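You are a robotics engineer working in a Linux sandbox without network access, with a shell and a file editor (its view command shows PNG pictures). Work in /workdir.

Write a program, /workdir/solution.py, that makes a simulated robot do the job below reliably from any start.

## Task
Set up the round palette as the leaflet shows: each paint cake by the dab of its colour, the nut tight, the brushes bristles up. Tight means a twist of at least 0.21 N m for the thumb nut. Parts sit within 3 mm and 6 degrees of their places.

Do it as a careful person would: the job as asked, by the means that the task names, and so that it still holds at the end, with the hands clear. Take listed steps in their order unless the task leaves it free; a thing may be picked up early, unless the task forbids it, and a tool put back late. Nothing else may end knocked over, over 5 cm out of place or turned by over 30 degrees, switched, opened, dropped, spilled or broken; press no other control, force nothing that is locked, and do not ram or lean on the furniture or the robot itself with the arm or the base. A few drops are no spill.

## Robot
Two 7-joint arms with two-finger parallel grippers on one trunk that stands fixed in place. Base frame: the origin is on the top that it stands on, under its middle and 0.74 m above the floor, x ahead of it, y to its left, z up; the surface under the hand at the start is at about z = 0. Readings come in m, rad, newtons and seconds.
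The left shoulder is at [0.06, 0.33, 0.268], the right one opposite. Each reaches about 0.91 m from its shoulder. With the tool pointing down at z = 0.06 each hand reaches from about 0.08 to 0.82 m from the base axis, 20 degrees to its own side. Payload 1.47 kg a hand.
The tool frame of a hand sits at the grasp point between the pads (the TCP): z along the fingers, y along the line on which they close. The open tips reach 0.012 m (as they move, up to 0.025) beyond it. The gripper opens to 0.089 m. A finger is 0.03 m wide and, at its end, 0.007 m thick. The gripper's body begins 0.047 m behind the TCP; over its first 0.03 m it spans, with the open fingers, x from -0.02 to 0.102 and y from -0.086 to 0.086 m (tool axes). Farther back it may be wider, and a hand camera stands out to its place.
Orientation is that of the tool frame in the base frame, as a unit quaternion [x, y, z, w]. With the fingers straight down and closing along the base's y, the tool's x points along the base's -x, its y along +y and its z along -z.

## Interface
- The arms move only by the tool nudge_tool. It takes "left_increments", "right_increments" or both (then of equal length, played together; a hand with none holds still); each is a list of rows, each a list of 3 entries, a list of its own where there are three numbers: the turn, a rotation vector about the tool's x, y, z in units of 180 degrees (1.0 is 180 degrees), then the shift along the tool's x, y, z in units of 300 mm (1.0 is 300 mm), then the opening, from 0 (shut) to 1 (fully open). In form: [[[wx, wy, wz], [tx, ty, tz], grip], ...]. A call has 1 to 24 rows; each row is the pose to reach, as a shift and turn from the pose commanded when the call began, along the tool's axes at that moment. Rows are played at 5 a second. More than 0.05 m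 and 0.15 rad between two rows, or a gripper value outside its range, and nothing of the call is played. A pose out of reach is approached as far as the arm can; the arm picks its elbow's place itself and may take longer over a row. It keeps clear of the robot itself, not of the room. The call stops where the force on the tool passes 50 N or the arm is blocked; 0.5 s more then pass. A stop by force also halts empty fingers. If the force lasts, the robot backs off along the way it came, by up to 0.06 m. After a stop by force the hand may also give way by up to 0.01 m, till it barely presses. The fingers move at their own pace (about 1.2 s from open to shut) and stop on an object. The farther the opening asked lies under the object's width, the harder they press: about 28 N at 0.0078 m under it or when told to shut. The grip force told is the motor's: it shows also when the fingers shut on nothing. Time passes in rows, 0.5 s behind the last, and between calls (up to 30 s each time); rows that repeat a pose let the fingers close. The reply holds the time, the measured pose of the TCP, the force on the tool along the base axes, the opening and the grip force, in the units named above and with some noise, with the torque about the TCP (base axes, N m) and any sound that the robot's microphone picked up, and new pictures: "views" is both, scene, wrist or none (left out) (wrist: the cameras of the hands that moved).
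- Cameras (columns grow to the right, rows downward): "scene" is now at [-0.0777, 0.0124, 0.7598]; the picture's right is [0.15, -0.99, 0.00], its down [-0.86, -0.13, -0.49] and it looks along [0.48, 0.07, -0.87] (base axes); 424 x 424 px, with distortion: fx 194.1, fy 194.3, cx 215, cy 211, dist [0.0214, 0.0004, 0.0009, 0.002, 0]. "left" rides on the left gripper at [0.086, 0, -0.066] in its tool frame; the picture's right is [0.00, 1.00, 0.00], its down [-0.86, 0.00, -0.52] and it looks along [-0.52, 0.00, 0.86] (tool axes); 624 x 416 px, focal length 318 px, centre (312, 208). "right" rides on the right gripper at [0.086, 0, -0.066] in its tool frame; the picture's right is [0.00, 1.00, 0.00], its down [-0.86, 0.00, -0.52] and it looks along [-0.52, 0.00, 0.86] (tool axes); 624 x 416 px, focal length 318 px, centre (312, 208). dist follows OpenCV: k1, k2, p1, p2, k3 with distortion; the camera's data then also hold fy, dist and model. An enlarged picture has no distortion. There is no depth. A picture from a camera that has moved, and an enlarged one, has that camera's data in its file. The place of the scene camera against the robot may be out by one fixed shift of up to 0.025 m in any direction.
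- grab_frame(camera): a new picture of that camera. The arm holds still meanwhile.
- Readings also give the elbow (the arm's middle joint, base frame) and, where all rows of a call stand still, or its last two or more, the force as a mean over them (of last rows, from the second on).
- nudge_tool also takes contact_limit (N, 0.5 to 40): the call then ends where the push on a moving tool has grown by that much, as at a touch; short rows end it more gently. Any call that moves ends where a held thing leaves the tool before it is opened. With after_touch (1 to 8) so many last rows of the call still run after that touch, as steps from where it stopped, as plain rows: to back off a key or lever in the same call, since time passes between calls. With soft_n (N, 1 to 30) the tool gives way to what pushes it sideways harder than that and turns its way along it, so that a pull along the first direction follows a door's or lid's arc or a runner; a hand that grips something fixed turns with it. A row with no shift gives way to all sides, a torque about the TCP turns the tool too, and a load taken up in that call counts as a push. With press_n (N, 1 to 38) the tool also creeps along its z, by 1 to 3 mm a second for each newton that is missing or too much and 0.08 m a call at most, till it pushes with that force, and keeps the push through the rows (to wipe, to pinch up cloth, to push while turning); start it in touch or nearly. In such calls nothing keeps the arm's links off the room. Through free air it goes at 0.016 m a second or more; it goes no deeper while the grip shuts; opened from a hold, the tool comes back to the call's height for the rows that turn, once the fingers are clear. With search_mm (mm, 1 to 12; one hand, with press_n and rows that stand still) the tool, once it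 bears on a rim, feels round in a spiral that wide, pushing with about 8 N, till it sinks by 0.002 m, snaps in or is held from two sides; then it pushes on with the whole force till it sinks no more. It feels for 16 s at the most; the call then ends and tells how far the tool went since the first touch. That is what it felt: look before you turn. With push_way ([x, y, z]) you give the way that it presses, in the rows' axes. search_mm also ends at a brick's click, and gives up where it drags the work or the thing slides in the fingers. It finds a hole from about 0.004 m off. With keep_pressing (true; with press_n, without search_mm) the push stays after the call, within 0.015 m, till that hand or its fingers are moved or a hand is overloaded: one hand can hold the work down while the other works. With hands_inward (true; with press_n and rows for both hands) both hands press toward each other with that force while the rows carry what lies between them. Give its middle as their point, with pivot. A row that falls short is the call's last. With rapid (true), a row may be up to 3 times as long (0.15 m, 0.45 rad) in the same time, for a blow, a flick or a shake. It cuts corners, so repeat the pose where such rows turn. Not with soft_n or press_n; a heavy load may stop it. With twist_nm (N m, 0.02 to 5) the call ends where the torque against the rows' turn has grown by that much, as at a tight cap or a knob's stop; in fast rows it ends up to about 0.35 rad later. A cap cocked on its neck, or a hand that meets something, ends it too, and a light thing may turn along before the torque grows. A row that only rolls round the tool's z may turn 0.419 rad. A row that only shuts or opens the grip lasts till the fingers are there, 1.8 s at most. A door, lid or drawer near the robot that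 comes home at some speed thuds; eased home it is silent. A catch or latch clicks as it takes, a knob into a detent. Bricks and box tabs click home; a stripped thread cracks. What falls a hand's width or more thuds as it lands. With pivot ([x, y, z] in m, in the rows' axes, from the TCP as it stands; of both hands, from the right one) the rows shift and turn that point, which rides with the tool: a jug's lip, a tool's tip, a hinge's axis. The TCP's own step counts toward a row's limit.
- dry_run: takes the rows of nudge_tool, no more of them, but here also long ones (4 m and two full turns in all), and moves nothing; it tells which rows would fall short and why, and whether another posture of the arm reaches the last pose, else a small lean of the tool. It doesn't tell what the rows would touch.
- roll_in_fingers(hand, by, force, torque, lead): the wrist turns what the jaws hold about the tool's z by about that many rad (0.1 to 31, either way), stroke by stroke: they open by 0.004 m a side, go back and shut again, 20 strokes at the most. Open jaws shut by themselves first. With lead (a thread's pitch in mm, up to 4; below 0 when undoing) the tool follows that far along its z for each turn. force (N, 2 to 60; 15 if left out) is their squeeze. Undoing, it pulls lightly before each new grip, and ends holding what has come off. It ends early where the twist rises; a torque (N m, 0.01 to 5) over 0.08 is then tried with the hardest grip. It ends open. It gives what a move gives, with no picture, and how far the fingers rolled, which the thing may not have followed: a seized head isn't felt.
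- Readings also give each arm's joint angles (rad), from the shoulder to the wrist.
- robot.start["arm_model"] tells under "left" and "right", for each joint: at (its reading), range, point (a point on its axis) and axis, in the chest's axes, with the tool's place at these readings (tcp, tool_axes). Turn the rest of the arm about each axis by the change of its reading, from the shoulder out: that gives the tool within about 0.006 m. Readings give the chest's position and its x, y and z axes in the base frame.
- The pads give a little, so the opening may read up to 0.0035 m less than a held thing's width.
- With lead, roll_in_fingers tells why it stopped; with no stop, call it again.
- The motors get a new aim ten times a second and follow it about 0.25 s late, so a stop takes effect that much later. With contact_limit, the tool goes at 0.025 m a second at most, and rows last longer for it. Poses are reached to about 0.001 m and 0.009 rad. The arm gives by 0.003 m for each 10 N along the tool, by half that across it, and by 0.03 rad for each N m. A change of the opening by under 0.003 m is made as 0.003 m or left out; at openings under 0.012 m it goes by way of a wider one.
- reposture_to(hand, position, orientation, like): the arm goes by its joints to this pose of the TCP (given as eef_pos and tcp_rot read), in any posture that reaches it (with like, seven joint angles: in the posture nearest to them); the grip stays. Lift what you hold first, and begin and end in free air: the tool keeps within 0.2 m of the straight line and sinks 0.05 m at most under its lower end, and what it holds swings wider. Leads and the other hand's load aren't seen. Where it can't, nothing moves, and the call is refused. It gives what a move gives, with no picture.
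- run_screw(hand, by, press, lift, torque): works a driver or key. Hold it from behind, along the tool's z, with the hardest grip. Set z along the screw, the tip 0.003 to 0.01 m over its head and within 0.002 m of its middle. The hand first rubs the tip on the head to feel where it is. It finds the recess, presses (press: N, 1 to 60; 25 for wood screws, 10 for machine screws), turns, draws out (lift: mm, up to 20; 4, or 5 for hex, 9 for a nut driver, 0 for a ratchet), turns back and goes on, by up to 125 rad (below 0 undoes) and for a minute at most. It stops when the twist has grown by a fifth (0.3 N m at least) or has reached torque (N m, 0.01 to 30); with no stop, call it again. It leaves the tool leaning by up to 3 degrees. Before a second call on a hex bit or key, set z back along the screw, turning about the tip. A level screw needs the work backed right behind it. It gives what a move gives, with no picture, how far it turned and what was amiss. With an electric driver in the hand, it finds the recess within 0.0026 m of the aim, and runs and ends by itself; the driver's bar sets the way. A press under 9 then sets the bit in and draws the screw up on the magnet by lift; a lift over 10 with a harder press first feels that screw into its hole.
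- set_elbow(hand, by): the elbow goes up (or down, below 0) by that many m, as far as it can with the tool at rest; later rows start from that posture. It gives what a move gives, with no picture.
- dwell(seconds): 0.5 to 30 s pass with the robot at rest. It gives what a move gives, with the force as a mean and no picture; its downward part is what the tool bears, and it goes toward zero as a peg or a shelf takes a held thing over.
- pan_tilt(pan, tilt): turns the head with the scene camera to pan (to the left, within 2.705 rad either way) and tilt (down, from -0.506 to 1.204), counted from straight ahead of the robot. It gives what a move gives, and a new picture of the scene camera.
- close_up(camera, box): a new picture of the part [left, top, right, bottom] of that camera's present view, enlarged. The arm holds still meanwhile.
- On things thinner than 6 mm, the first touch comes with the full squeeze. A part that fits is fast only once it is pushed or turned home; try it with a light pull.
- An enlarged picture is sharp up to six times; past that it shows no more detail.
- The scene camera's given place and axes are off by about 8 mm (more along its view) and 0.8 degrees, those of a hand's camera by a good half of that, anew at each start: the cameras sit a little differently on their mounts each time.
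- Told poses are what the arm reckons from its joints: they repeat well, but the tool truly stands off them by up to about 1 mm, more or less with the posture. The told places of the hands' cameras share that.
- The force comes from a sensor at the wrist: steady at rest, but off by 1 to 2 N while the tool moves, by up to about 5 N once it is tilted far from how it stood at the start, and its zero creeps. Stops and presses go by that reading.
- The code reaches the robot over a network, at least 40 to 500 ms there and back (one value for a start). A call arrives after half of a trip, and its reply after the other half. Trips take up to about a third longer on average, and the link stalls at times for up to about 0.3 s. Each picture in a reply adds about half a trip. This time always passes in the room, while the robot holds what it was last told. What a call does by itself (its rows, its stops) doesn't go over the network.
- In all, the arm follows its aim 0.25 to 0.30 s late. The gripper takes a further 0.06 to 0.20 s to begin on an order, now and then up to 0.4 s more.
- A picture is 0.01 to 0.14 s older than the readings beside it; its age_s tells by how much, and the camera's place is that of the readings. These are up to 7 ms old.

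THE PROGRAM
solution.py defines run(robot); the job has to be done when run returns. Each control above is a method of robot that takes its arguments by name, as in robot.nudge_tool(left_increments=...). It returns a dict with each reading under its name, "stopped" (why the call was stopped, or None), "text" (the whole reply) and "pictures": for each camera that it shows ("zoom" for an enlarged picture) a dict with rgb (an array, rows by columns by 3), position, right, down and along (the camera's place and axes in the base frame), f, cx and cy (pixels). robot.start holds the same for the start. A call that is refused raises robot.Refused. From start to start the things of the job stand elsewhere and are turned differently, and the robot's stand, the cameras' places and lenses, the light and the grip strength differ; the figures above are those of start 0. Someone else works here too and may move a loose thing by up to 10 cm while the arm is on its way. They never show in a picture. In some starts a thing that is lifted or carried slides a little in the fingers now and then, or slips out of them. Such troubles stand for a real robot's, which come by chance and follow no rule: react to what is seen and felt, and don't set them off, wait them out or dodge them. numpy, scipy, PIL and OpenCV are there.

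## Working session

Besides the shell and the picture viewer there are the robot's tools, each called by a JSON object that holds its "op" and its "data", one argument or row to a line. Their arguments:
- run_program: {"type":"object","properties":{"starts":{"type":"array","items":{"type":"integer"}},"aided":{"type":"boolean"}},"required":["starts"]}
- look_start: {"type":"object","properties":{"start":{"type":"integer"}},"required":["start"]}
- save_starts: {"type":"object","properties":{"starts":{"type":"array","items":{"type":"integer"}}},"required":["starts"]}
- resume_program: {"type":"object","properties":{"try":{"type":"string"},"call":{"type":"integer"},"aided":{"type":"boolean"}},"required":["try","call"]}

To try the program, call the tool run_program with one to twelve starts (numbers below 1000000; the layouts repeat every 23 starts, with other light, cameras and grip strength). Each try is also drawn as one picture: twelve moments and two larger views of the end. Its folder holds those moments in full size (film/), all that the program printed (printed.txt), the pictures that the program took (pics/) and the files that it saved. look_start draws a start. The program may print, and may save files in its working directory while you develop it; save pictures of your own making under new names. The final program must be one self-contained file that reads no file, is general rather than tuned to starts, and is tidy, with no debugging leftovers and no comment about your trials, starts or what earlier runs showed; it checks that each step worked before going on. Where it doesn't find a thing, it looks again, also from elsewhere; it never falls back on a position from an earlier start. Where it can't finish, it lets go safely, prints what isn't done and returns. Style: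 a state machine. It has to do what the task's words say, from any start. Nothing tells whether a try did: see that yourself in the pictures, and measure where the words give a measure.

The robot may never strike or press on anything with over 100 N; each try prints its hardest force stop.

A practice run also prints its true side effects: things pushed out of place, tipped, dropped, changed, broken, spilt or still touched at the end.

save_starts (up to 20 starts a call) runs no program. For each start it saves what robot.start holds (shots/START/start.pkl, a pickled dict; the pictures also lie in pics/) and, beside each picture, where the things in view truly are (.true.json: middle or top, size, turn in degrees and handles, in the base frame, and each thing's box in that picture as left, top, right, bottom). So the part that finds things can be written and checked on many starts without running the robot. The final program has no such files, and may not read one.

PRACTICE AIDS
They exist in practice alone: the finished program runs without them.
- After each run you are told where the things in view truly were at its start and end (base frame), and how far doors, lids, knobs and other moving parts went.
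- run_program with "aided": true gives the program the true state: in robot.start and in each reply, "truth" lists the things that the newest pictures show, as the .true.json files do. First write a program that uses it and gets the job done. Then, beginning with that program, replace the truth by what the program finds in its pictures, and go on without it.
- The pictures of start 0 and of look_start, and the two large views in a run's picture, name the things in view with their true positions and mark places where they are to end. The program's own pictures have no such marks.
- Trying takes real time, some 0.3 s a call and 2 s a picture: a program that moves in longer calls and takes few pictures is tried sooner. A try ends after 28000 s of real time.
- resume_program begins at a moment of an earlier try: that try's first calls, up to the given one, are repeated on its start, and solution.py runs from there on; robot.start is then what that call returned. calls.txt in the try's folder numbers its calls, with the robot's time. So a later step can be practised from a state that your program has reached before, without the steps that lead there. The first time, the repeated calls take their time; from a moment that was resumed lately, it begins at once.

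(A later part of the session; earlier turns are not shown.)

```bash
cd /workdir; ls; wc -l src/*.py dev/*.py; cat src/p1_base.py
```

```text
dev
pics
runs
shots
solution.py
src
start0
  257 src/p1_base.py
  230 src/p2_arm.py
  196 src/p3_room.py
  156 src/p4_view.py
  187 src/p5_fit.py
  175 src/p6_find.py
   66 src/p7_grip.py
   22 dev/collect.py
   18 dev/fake.py
   31 dev/geo.py
   41 dev/ld.py
   10 dev/mont.py
   92 dev/xl.py
 1481 total
"""Sets up the round palette as its leaflet shows.

The hand cameras survey the table and are calibrated on the dish. A state machine then takes
the parts in the leaflet's order: it locates a part, grips it, measures how it sits in the
fingers and where the dish stands, inserts it by feel and checks by eye that it is seated.
Lengths are in m, angles in rad; poses are 4 x 4 matrices in the base frame.
"""
import itertools
from dataclasses import dataclass
from enum import Enum, auto

import cv2
import numpy as np
from scipy import ndimage, stats
from scipy.optimize import least_squares, linear_sum_assignment
from scipy.sparse.csgraph import dijkstra
from scipy.spatial.transform import Rotation

# ---------------------------------------------------------------------------------------------
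# The kit
# ---------------------------------------------------------------------------------------------


@dataclass(frozen=True)
class Grip:
    """A way to hold an upright part: the fingers close along its y."""
    pitch: float        # of the fingers from straight down; above 0 the camera is on top
    depth: float        # how far the fingers' leading corner passes the part's axis
    level: float        # of the fingers' lowest corner, over the part's underside
    cost: float


@dataclass(frozen=True)
class Kind:
    """Shape of a part. Its frame sits at its middle, with z pointing up once it is in place."""
    name: str
    radius: float       # half the side, if it is square
    height: float
    drop: float         # from this far over its seat it slides home when it is let go
    grips: tuple
    square: bool = False
    reversible: bool = True


CAKE = Kind("paint cake", 0.019, 0.019, 0.0045, (
    Grip(0, 0.015, 0.008, 0), Grip(0.3, 0.021, 0.008, 0.6), Grip(-0.3, 0.021, 0.008, 1),
    Grip(0.6, 0.021, 0.008, 1.4), Grip(0.9, 0.016, 0.008, 2.5)))
PLATE = Kind("brush plate", 0.028, 0.014, 0.006, (
    Grip(0.54, 0.012, 0.002, 0), Grip(0.72, 0.014, 0.002, 0.5), Grip(0.3, 0.018, 0.002, 0.5),
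    Grip(0, 0.015, 0.002, 0.8), Grip(-0.5, 0.010, 0.002, 2)), square=True)
SLEEVE = Kind("spacer sleeve", 0.0115, 0.050, 0.01, (
    Grip(0, 0.015, 0.026, 0), Grip(0.35, 0.019, 0.022, 0.6), Grip(-0.3, 0.019, 0.022, 1),
    Grip(0.8, 0.009, 0.012, 2), Grip(-0.8, 0.009, 0.012, 2.5), Grip(1.1, 0.009, 0.016, 2.5)))
NUT = Kind("thumb nut", 0.0137, 0.018, 0.0088, (
    Grip(0, 0.015, 0.004, 0), Grip(0.4, 0.021, 0.003, 3), Grip(0.8, 0.012, -0.001, 5),
    Grip(-0.8, 0.012, -0.001, 5)), reversible=False)
BRUSH = Kind("brush", 0.006, 0.162, 0.009, (
    Grip(-0.75, 0.007, 0.105, 0), Grip(-1.0, 0.007, 0.106, 0.7), Grip(-1.2, 0.006, 0.109, 2),
    Grip(-1.0, 0.0045, 0.094, 1.5), Grip(-1.2, 0.0045, 0.094, 2.5), Grip(1.35, 0.0045, 0.095, 4),
    Grip(1.4, 0.007, 0.117, 6)), reversible=False)

DISH_RADIUS, DISH_FLOOR = 0.136, 0.012
WELL_RING, WELL_RIM = 0.095, 0.019
DAB_RING, DAB_LEVEL, DAB_HALF_AXES = 0.1255, 0.0127, (0.0073, 0.0116)
POST_HALF, POST_SHOULDER, POST_TOP = 0.005, 0.090, 0.100
THREAD_PITCH_MM = 1.25
TIGHT_NM, TIGHTENING_NM = 0.21, 0.30
PLATE_HOLES = 0.0187 * np.array([(1, 1, 0), (1, -1, 0), (-1, 1, 0), (-1, -1, 0)])
PLATE_HOLE_RADIUS, PLATE_SQUARE_HALF = 0.0066, 0.0055
SLEEVE_BORE = 0.0075
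BRUSH_TAPER, BRUSH_HANDLE, BRUSH_FERRULE = 0.007, 0.107, 0.135    # from the handle's end
BRUSH_ON_REST, REST_SPAN, REST_HALF_WIDTH, REST_TOP = 0.018, (0.045, 0.113), 0.02, 0.02
LEAFLET_WIDTH, LEAFLET_HEIGHT, LEAFLET_LEAN, LEAFLET_DEPTH = 0.42, 0.27, np.radians(30), 0.2
CLUTTER_HEIGHT = 0.035

# The cakes in the order of the leaflet's steps 2 to 4.
CAKE_ORDER = ("pink", "red", "orange", "yellow", "green", "teal", "blue", "purple",
              "black", "grey", "brown", "beige")
# The dabs, anticlockwise from the dish's x axis, along which the post's sides run.
DAB_ORDER = ("yellow", "black", "grey", "brown", "beige", "green", "teal", "blue", "purple",
             "pink", "red", "orange")
COLOURS = {"pink": (222, 116, 164), "red": (186, 57, 55), "orange": (222, 115, 51),
           "yellow": (234, 205, 46), "green": (71, 151, 69), "teal": (51, 155, 164),
           "blue": (58, 84, 175), "purple": (108, 70, 161), "black": (60, 60, 61),
           "grey": (138, 144, 149), "brown": (108, 73, 56), "beige": (192, 162, 104),
           "white": (230, 231, 224), "wood": (205, 140, 80), "brass": (180, 150, 70),
           "lacquer": (170, 55, 45), "bore": (40, 44, 52), "mat": (112, 130, 152)}

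# ---------------------------------------------------------------------------------------------
# Geometry
# ---------------------------------------------------------------------------------------------

UP = np.array([0.0, 0.0, 1.0])


class Setback(Exception):
    """A step could not be carried out; the state machine tries it afresh."""


class NoWay(Setback):
    """A move could not be planned or was refused; nothing has moved."""


def frame(position=(0, 0, 0), turn=(0, 0, 0)):
    """Pose(s) from position(s) and rotation vector(s)."""
    position, turn = np.broadcast_arrays(np.asarray(position, float), np.asarray(turn, float))
    pose = np.tile(np.eye(4), position.shape[:-1] + (1, 1))
    matrices = Rotation.from_rotvec(turn.reshape(-1, 3).copy()).as_matrix()
    pose[..., :3, :3] = matrices.reshape(position.shape + (3,))
    pose[..., :3, 3] = position
    return pose


def yawed(angles):
    return frame(turn=np.multiply.outer(angles, UP))


def moved(pose, shift):
    """The pose(s) shifted along the base axes."""
    return frame(shift) @ pose


def inverse(pose):
    return np.linalg.inv(pose)


def apply(pose, points):
    """Points (n, 3) carried by pose(s) (..., 4, 4)."""
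    return points @ np.swapaxes(pose[..., :3, :3], -1, -2) + pose[..., None, :3, 3]


def turn_of(pose):
    return Rotation.from_matrix(pose[..., :3, :3]).as_rotvec()


def norm(vectors):
    return np.sqrt(np.einsum("...i,...i", vectors, vectors))


def unit(vectors):
    return vectors / np.maximum(norm(vectors), 1e-12)[..., None]


def round_trip(count):
    return np.arange(count) * 2 * np.pi / count


def heading(angles):
    return np.stack([np.cos(angles), np.sin(angles), np.zeros_like(angles)], -1)


def between(start, end, shares):
    """Poses on the straight way from start to end."""
    shares = np.asarray(shares, float)[:, None]
    step = inverse(start) @ end
    return start @ frame(shares * step[:3, 3], shares * turn_of(step))


def aligned(pose, axis):
    """The pose turned about its origin, the shortest way, until its z lies along axis."""
    cross = np.cross(pose[:3, 2], axis)
    angle = np.arctan2(norm(cross), pose[:3, 2] @ axis)
    about = unit(cross) if norm(cross) > 1e-9 else pose[:3, 0]
    result = frame(turn=about * angle) @ pose
    result[:3, 3] = pose[:3, 3]
    return result


def levelled(pose, level):
    """The pose set upright at that height."""
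    return moved(aligned(pose, UP), (level - pose[2, 3]) * UP)


def lean(pose):
    """Angle between the pose's z and the vertical."""
    return np.arccos(np.clip(pose[..., 2, 2], -1, 1))


@dataclass(eq=False)
class Solid:
    """A cylinder about its pose's z, or a box where two half widths are given."""
    pose: np.ndarray
    half_width: object
    half_height: float

    def distance(self, points):
        local = np.abs((points - self.pose[:3, 3]) @ self.pose[:3, :3])
        if np.ndim(self.half_width):
            excess = local - [*self.half_width, self.half_height]
        else:
            excess = np.stack([norm(local[..., :2]) - self.half_width,
                               local[..., 2] - self.half_height], -1)
        return norm(np.maximum(excess, 0)) + np.minimum(excess.max(-1), 0)

    @property
    def reach(self):
        return np.hypot(np.linalg.norm(self.half_width), self.half_height)


def solid_of(kind, pose):
    return Solid(pose, (kind.radius,) * 2 if kind.square else kind.radius, kind.height / 2)


def nearest(solids, points, within=0.15):
    """Distance from each point to the nearest solid; solids farther off are skipped."""
    flat = points.reshape(-1, 3)
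    result = np.full(len(flat), within)
    for solid in solids:
        near = norm(flat - solid.pose[:3, 3]) < solid.reach + within
        if near.any():
            result[near] = np.minimum(result[near], solid.distance(flat[near]))
    return result.reshape(points.shape[:-1])


@dataclass(eq=False)
class Part:
    """One part of the kit, and what is known of it."""
    kind: Kind
    colour: str
    pose: np.ndarray = None     # where it was seen last
    merit: float = 0.0          # how sure that sighting was
    rest: Solid = None          # the rest that a brush lies on
    seat: np.ndarray = None     # its place in the dish's frame, once it is in
    attempts: int = 0

    def __str__(self):
        return f"{self.colour} {self.kind.name}" if self.kind is CAKE else self.kind.name


def balls_of(kind, pose):
    """Balls (x, y, z, radius) that fill a part."""
    size = min(kind.radius, kind.height / 2, 0.007)
    spread, top = kind.radius - size, kind.height / 2 - size
    ring = heading(round_trip(8)) * spread
    if kind.square:
        ring[1::2] *= np.sqrt(2)
    ring = np.vstack([ring, np.zeros(3)]) if spread > 0 else np.zeros((1, 3))
    levels = np.linspace(-top, top, int(np.ceil(top / size)) + 1)
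    centres = apply(pose, np.concatenate([ring + level * UP for level in levels]))
    return np.c_[centres, np.full(len(centres), size)]


def ball_gap(first, second):
    """Least gap between two sets of balls (..., n, 4) and (..., m, 4)."""
    centres, others = first[..., :3], second[..., :3]
    squares = (norm(centres)[..., :, None] ** 2 + norm(others)[..., None, :] ** 2
               - 2 * centres @ np.swapaxes(others, -1, -2))
    gaps = np.sqrt(np.maximum(squares, 0)) - first[..., :, None, 3] - second[..., None, :, 3]
    return gaps.min((-1, -2))


def carried(pose, balls):
    """Balls (n, 4) carried by pose(s)."""
    centres = apply(pose, balls[:, :3])
    return np.concatenate([centres, np.broadcast_to(balls[:, 3:], centres.shape[:-1] + (1,))], -1)
```

```bash
cd /workdir; cat src/p2_arm.py src/p3_room.py
```

```text
# ---------------------------------------------------------------------------------------------
# The robot
# ---------------------------------------------------------------------------------------------

FULL_OPENING = 0.0888
FINGER_HALF_WIDTH = 0.015
FINGERS_DOWN = frame(turn=(np.pi, 0, 0))
CAMERA_MOUNT = frame((0.0863, 0, -0.0664), (0, -0.5435, 0)) @ yawed(np.pi / 2)
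GRIPPER_BODY = np.array([(0, y, -0.068, 0.023) for y in (-0.03, -0.01, 0.01, 0.03)]
                        + [(0, y, -0.1, 0.032) for y in (-0.02, 0.02)]
                        + [(0, 0, -0.135, 0.046), (0, 0, -0.17, 0.048), (0, 0, -0.21, 0.042), (0, 0, -0.25, 0.042)]
                        + [(-0.046, 0, -0.092, 0.02), (-0.046, 0, -0.115, 0.02)]
                        + [(0.094, 0, -0.08, 0.021), (0.072, 0, -0.103, 0.009), (0.055, 0, -0.115, 0.009)])
MAST = np.array([(0, 0, 0.02, 0.055), (0, 0, 0.06, 0.05), (0.015, 0, 0.1, 0.04), (-0.04, 0, 0.12, 0.04)]
                + [(-0.14 * (z - 0.12), 0, z, 0.035) for z in np.arange(0.14, 0.72, 0.04)]
                + [(-0.08, 0, 0.76, 0.09)])


def fingertip(opening):
    """How far the tips reach beyond the TCP; the fingers swing on parallel links."""
    return np.sqrt(0.055 ** 2 - (opening / 2 - 0.0089) ** 2) - 0.030


def finger_balls(opening):
    """The fingers and their links, as balls in the tool frame."""
    tip, half = fingertip(opening), opening / 2
    joint = np.array([0, half + 0.010, tip - 0.045, 0.013])
    knuckle = np.array([0, 0.045 + 0.355 * opening, -0.04 - 0.4 * opening, 0.012])
    one = np.array([(x, half + 0.0035, tip - z, 0.0035)
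                    for x in np.linspace(-0.0125, 0.0125, 5) for z in (0.003, 0.011)]
                   + [(x, half + 0.007, tip - z, 0.0075) for x in (-0.008, 0.008) for z in (0.022, 0.034)]
                   + [joint, (joint + knuckle) / 2, knuckle])
    return np.vstack([one, one * [1, -1, 1, 1]])


def hand_balls(opening):
    return np.vstack([finger_balls(opening), GRIPPER_BODY])


class Link:
    """The line to the robot; it keeps the newest readings."""

    def __init__(self, robot):
        self.robot = robot
        self.readings = dict(robot.start)

    def call(self, control, **arguments):
        try:
            reply = getattr(self.robot, control)(**arguments)
        except self.robot.Refused as refusal:
            raise NoWay(f"{control} was refused: {refusal}") from refusal
        self.readings.update(reply)
        return reply


class Arm:
    """Kinematics and moves of one arm, and what its hand holds."""

    def __init__(self, link, side):
        self.link, self.side = link, side
        model = link.readings["arm_model"][side]
        chest = np.array(link.readings["chest position"])
        self.zero = np.array(model["at"])
        self.low, self.high = np.array(model["range"]).T
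        self.points = np.array(model["point"]) + chest
        self.axes = unit(np.array(model["axis"]))
        self.flange = frame(np.array(model["tcp"]) + chest,
                            Rotation.from_matrix(np.array(model["tool_axes"]).T).as_rotvec())
        self.shoulder = self.points[1]
        self.outward = np.sign(self.shoulder[1])
        self.column = np.array([(*self.shoulder[:2], z, radius) for z, radius in
                                ((-0.01, 0.066), (0.04, 0.052), (0.09, 0.05), (0.14, 0.05), (0.19, 0.055))])
        self.aim = self.pose                # the pose last commanded
        self.grip = self.opening            # the opening last commanded
        self.camera_error = np.zeros(6)     # shift and turn of the camera on its mount
        self.mat_tint = None                # the mat's tint as that camera sees it
        self.load = None                    # the part in the fingers
        self.hold = None                    # its pose in the tool frame
        self.at_rest = self.balls()         # where the arm stands while the other one works

    def reading(self, name):
        return self.link.readings[f"{self.side}_{name}"]

    @property
    def pose(self):
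        return frame(self.reading("eef_pos"), Rotation.from_quat(self.reading("tcp_rot")).as_rotvec())

    @property
    def joints(self):
        return np.array(self.reading("joint angles"))

    @property
    def opening(self):
        return self.reading("width")

    def forward(self, postures):
        """Tool poses, and points on and directions of the joint axes, for postures (n, 7)."""
        turns = frame(turn=(postures - self.zero)[..., None] * self.axes)
        turns[..., :3, 3] = self.points - np.einsum("njab,jb->nja", turns[..., :3, :3], self.points)
        chain = turns.copy()
        for joint in range(1, 7):
            chain[:, joint] = chain[:, joint - 1] @ turns[:, joint]
        axes = np.einsum("njab,jb->nja", chain[..., :3, :3], self.axes)
        points = np.einsum("njab,jb->nja", chain[..., :3, :3], self.points) + chain[..., :3, 3]
        return chain[:, -1] @ self.flange, points, axes

    def solve(self, poses, seeds, steps=12):
        """Postures near the seeds that reach the poses, and which of them do."""
        postures = np.array(seeds, float)
        for _ in range(steps):
            tools, points, axes = self.forward(postures)
            error = np.c_[poses[:, :3, 3] - tools[:, :3, 3],
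                          0.3 * turn_of(poses[:, :3, :3] @ np.swapaxes(tools[:, :3, :3], 1, 2))]
            columns = np.concatenate([np.cross(axes, tools[:, None, :3, 3] - points), 0.3 * axes], -1)
            free = np.ones_like(postures)
            for _ in range(2):
                usable = columns * free[..., None]
                gram = np.swapaxes(usable, 1, 2) @ usable + 2e-4 * np.eye(6)
                change = (usable @ np.linalg.solve(gram, error[..., None]))[..., 0]
                free *= ~(((postures <= self.low + 0.06) & (change < 0))
                          | ((postures >= self.high - 0.06) & (change > 0)))
            change /= np.maximum(np.abs(change).max(1, keepdims=True) / 0.5, 1)
            postures = np.clip(postures + change, self.low + 0.06, self.high - 0.06)
        return postures, norm(error) < 0.002

    def postures_for(self, poses):
        """Elbow-up postures for the poses: (indices of the poses, postures)."""
        swings = np.array([(0, 0), (0.9, 0), (-0.9, 0), (0, 1.6), (0, -1.6), (0, 2.8), (0, -2.8)])
        index = np.repeat(np.arange(len(poses)), len(swings))
        elbow, wrist = np.tile(swings, (len(poses), 1)).T
        toward = poses[index, :3, 3] - 0.2 * poses[index, :3, 2] - self.shoulder
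        bearing = np.arctan2(toward[:, 1], toward[:, 0]) * self.axes[0, 2]
        seeds = np.tile([0, -0.1, 0, 2.1, 0, 1.0, 0], (len(index), 1))
        seeds[:, 0], seeds[:, 2], seeds[:, 4] = bearing - 0.8 * elbow, elbow, wrist
        tools, _, axes = self.forward(seeds)
        across, wanted = tools[:, :3, 0], poses[index, :3, 0]
        seeds[:, 6] = np.arctan2(np.sum(np.cross(across, wanted) * axes[:, 6], 1), np.sum(across * wanted, 1))
        postures, reached = self.solve(poses[index], np.clip(seeds, self.low + 0.1, self.high - 0.1), 25)
        return index[reached], postures[reached]

    def strain(self, postures):
        """How awkward the postures are: twisted, stretched or near a joint's stop."""
        room = np.minimum(postures - self.low, self.high - postures)
        return (0.5 * postures[:, 2] ** 2 + 0.12 * postures[:, 4] ** 2
                + 6 * (np.maximum(0.35 - room, 0) ** 2).sum(1)
                + 3 * np.maximum(0.7 - postures[:, 3], 0))

    def shape(self, postures):
        """Tool poses, and the upper arm and the forearm as balls."""
        tools, points, axes = self.forward(postures)
        shoulder, bend, elbow, wrist = (points[:, joint] for joint in (1, 2, 3, 4))
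        along = axes[:, 4] * np.sum((wrist - elbow) * axes[:, 4], 1, keepdims=True)

        def balls(*entries):
            return np.stack([np.c_[centre, np.full(len(centre), radius)] for centre, radius in entries], 1)

        upper = balls(*[(shoulder + share * (bend - shoulder) + side * axes[:, 1], 0.05)
                        for share in (0, 0.25) for side in (-0.045, 0.045)],
                      *[(shoulder + share * (bend - shoulder), 0.055) for share in (0.5, 0.75)],
                      *[(elbow + side * axes[:, 3], 0.05) for side in (-0.045, 0.045)])
        lower = balls(*[(wrist - share * along, 0.05) for share in (0.8, 0.6, 0.4, 0.2)],
                      *[(wrist + side * axes[:, 5], 0.042) for side in (-0.025, 0.025)])
        return tools, upper, lower

    def balls(self):
        """The whole arm as it stands."""
        _, upper, lower = self.shape(self.joints[None])
        return np.vstack([self.column, upper[0], lower[0], carried(self.pose, hand_balls(self.opening))])

    def burden(self):
        """The hand and what it holds, as balls in the tool frame."""
        balls = hand_balls(self.opening)
        return np.vstack([balls, balls_of(self.load.kind, self.hold)]) if self.load else balls

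    def _play(self, poses, **options):
        steps = inverse(self.aim) @ poses
        grip = float(np.clip(self.grip / FULL_OPENING, 0, 1))
        rows = [[(turn_of(step) / np.pi).tolist(), (step[:3, 3] / 0.3).tolist(), grip] for step in steps]
        return self.link.call("nudge_tool", **{f"{self.side}_increments": rows}, **options)["stopped"]

    def _resync(self):
        if norm(self.pose[:3, 3] - self.aim[:3, 3]) > 0.003 or norm(turn_of(inverse(self.aim) @ self.pose)) > 0.03:
            self.aim = self.pose

    def glide(self, goal, stride=0.035, **options):
        """Moves the tool straight to goal. Returns why it was stopped, if it was."""
        start = self.aim
        way = goal[:3, 3] - start[:3, 3]
        count = int(np.ceil(max(norm(way) / stride, norm(turn_of(inverse(start) @ goal)) / 0.12, 1)))
        poses = between(start, goal, np.arange(1, count + 1) / count)
        stopped = None
        for first in range(0, count, 24):
            stopped = self._play(poses[first:first + 24], **options)
            self.aim = poses[first:first + 24][-1]
            if stopped:
                share = (self.pose[:3, 3] - start[:3, 3]) @ way / max(way @ way, 1e-9)
                self.aim = between(start, goal, [share])[0]
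                break
        self._resync()
        return stopped

    def rise(self, height, **options):
        return self.glide(moved(self.aim, height * UP), **options)

    def set_opening(self, opening):
        self.grip = opening
        self._play(self.aim[None])

    def feel_down(self, force, search_mm):
        """Presses straight down and feels round for the hole."""
        self._play(np.stack([self.aim] * 2), press_n=force, search_mm=search_mm,
                   push_way=(-self.aim[2, :3]).tolist())
        self.aim = self.pose

    def swing(self, goal, posture):
        """Goes by the joints to goal, in that posture. Returns why it was stopped, if it was."""
        reply = self.link.call("reposture_to", hand=self.side, position=goal[:3, 3].tolist(),
                               orientation=Rotation.from_matrix(goal[:3, :3]).as_quat().tolist(),
                               like=posture.tolist())
        self.aim = goal
        self._resync()
        return reply["stopped"]

    def roll(self, angle, **options):
        """Screws on what is between the jaws. Returns the reply."""
        reply = self.link.call("roll_in_fingers", hand=self.side, by=angle, **options)
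        self.aim, self.grip = self.pose, self.opening
        return reply


# ---------------------------------------------------------------------------------------------
# The room and the ways through it
# ---------------------------------------------------------------------------------------------

TRAVEL_MARGIN, OWN_MARGIN, TRAVEL_FLOOR = 0.03, 0.008, 0.06
UNSURVEYED = (Solid(frame((0.4, 0, 0)), (1.2, 1.5), LEAFLET_HEIGHT - 0.01),
              Solid(frame((1.14, 0, 0)), (0.5, 1.5), 1.5))


@dataclass
class Descent:
    """A way down to one of several poses."""
    cost: float
    index: int
    top: np.ndarray         # the pose that it starts from
    posture: np.ndarray


class Room:
    """What the arms have to keep clear of, and how they get about."""

    def __init__(self, arms):
        self.arms = arms
        self.fixtures = list(UNSURVEYED)
        self.clutter = []
        self.dish = None
        self.parts = []

    def other(self, arm):
        return next(other for other in self.arms if other is not arm)

    def place_dish(self, pose):
        self.dish = pose
        for part in self.parts:
            if part.seat is not None:
                part.pose = pose @ part.seat

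    def uprights(self, without=None):
        """Everything that stands out from the table and from the dish's floor."""
        held = [arm.load for arm in self.arms]
        solids = [solid_of(part.kind, part.pose) for part in self.parts
                  if part.merit and part is not without and part not in held]
        if self.dish is not None:
            solids += [Solid(self.dish, POST_HALF * 1.3, POST_TOP)]
        return solids + self.clutter + self.fixtures

    def solids(self, without=None):
        solids = self.uprights(without) + [part.rest for part in self.parts if part.rest]
        if self.dish is not None:
            solids += [Solid(self.dish, DISH_RADIUS, DISH_FLOOR), Solid(self.dish, WELL_RING + 0.023, WELL_RIM)]
        return solids

    def clearance(self, balls, without=None):
        """Least gap between each set of balls (..., n, 4) and the table with all on it."""
        gaps = np.minimum(nearest(self.solids(without), balls[..., :3], 0.1), balls[..., 2])
        return (gaps - balls[..., 3]).min(-1)

    def freedom(self, arm, postures, burden, without=None):
        """For each posture: the least gap to the room, and that to the robot itself."""
        tools, upper, lower = arm.shape(postures)
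        hand = carried(tools, burden)
        outer = np.concatenate([hand, lower], 1)
        whole = np.concatenate([outer, upper], 1)
        return (self.clearance(np.concatenate([outer, upper[:, 4:]], 1), without),
                np.minimum.reduce([ball_gap(whole, np.vstack([MAST, self.other(arm).at_rest])),
                                   ball_gap(outer, arm.column), ball_gap(outer, upper[:, :4]),
                                   ball_gap(hand, upper)]))

    def stances(self, arm, poses, burden, margin, without=None):
        """The ways to put the tool at the poses: (indices of the poses, postures, costs)."""
        roomy = np.flatnonzero(self.clearance(carried(poses, burden), without) > margin)
        if not len(roomy):
            return roomy, np.zeros((0, 7)), np.zeros(0)
        index, postures = arm.postures_for(poses[roomy])
        if not len(index):
            return index, postures, np.zeros(0)
        gap, own_gap = self.freedom(arm, postures, burden, without)
        costs = arm.strain(postures) + 40 * np.maximum(0.04 - own_gap, 0) + 40 * np.maximum(0.02 - gap, 0)
        good = (gap > margin) & (own_gap > OWN_MARGIN)
        return roomy[index[good]], postures[good], costs[good]

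    def finger_room(self, poses, opening, part):
        """The gap beside the fingers as they come down to the poses; below 0 if they hit."""
        fingers = finger_balls(opening)
        lowest, *higher = (self.clearance(carried(moved(poses, rise * UP), fingers), part)
                           for rise in (0, 0.005, 0.02, 0.04))
        body = np.vstack([MAST, *[arm.column for arm in self.arms]])
        return np.where(lowest > -0.001, np.minimum(np.min(higher, 0), ball_gap(carried(poses, fingers), body)), -1)

    def descents(self, arm, poses, rise, opening, part):
        """The ways to bring the hand down to the poses from rise above them, cheapest first."""
        gaps = self.finger_room(poses, opening, part)
        roomy = np.flatnonzero(gaps > 0.002)
        if not len(roomy):
            return []
        body = np.vstack([finger_balls(opening).reshape(2, -1, 4)[:, -3:].reshape(-1, 4), GRIPPER_BODY])
        index, postures, costs = self.stances(arm, poses[roomy], body, 0.003, part)
        if not len(index):
            return []
        index = roomy[index]
        tops = moved(poses[index], rise * UP)
        postures, reached = arm.solve(tops, postures)
        gap, own_gap = self.freedom(arm, postures, body)
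        costs += 0.5 * arm.strain(postures) + 500 * np.maximum(0.0055 - gaps[index], 0) + 40 * np.maximum(0.04 - own_gap, 0)
        return [Descent(costs[way], index[way], tops[way], postures[way]) for way in np.argsort(costs)
                if reached[way] and gap[way] > 0.003 and own_gap[way] > OWN_MARGIN]

    def route(self, arm, goal):
        """Postures that lead from where the arm stands to goal, clear of everything."""
        burden = arm.burden()

        def lowest(postures):
            return (apply(arm.forward(postures)[0], burden[:, :3])[..., 2] - burden[:, 3]).min(1)

        ends = np.stack([arm.joints, goal])
        gap, own_gap = self.freedom(arm, ends, burden)
        margin = min(TRAVEL_MARGIN, gap.min() - 0.003)
        own_margin = min(0.02, own_gap.min() - 0.003)
        floor = min(TRAVEL_FLOOR, lowest(ends).min() - 0.003)

        def is_clear(postures):
            gaps, own_gaps = self.freedom(arm, postures, burden)
            return (gaps > margin) & (own_gaps > own_margin) & (lowest(postures) > floor)

        def is_open(start, end):
            way = np.linspace(start, end, 3 + int(np.abs(end - start)[:6].sum() / 0.06 + abs(end - start)[6] / 0.2))
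            places = arm.forward(way)[0][:, :3, 3]
            stray = norm(places - np.linspace(places[0], places[-1], len(way))).max()
            sag = min(places[0, 2], places[-1, 2]) - places[:, 2].min()
            return stray < 0.15 and sag < 0.035 and is_clear(way).all()

        if is_open(*ends):
            return ends[1:]
        line = np.linspace(*ends, 5)
        tools = arm.forward(line)[0]
        outward = unit((tools[:, :3, 3] - arm.shoulder) * [1, 1, 0])
        detours = np.concatenate([moved(tools, rise * UP + push * outward)
                                  for rise in (0, 0.05, 0.11, 0.2, 0.3) for push in (0, 0.1, -0.1)])
        vias, reached = arm.solve(detours, np.tile(line, (len(detours) // len(line), 1)))
        nodes = np.vstack([ends, vias[reached & is_clear(vias)]])
        steps = nodes[:, None] - nodes
        lengths = 0.8 + np.abs(steps).max(-1) + 0.5 * norm(steps)
        checked = set()
        for _ in range(150):
            distances, before = dijkstra(lengths, indices=0, return_predecessors=True)
            if np.isinf(distances[1]):
                break
            path = [1]
            while path[0] != 0:
                path.insert(0, before[path[0]])
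            for leg in zip(path, path[1:]):
                if leg not in checked and not is_open(*nodes[list(leg)]):
                    lengths[leg] = np.inf
                    break
                checked.add(leg)
            else:
                return nodes[path[1:]]
        raise NoWay(f"the {arm.side} arm has no clear way")

    def travel(self, arm, pose, posture):
        """Takes the tool to pose, with the arm in that posture."""
        route = self.route(arm, posture)
        for goal, via in zip([*arm.forward(route)[0][:-1], pose], route):
            stopped = arm.swing(goal, via)
            if stopped:
                raise Setback(f"the {arm.side} arm was stopped on its way: {stopped}")

    def travel_by_any(self, arm, ways):
        """Takes the arm to the top of the first of the descents that it can get to."""
        tried = []
        for way in ways:
            if way.index not in tried and len(tried) < 6:
                try:
                    self.travel(arm, way.top, way.posture)
                    return way
                except NoWay:
                    tried.append(way.index)
        raise NoWay(f"the {arm.side} arm cannot get to where it is wanted")

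    def travel_to_any(self, arm, poses, costs):
        """Takes the tool to the handiest of the poses."""
        index, postures, strains = self.stances(arm, poses, arm.burden(), TRAVEL_MARGIN)
        totals = costs[index] + strains + 0.4 * np.abs(postures - arm.joints).max(1, initial=0)
        self.travel_by_any(arm, [Descent(totals[way], index[way], poses[index[way]], postures[way])
                                 for way in np.argsort(totals)])

    def park(self, arm):
        """Takes the arm up and aside, out of the way of the other one."""
        spot = arm.shoulder * [1, 1, 0] + (0.17, 0.33 * arm.outward, 0.37)
        if norm(arm.pose[:3, 3] - spot) > 0.02:
            self.travel_to_any(arm, moved(yawed(round_trip(6)) @ FINGERS_DOWN, spot), np.zeros(6))
        arm.at_rest = arm.balls()

    def make_way_for(self, arm):
        self.park(self.other(arm))
```

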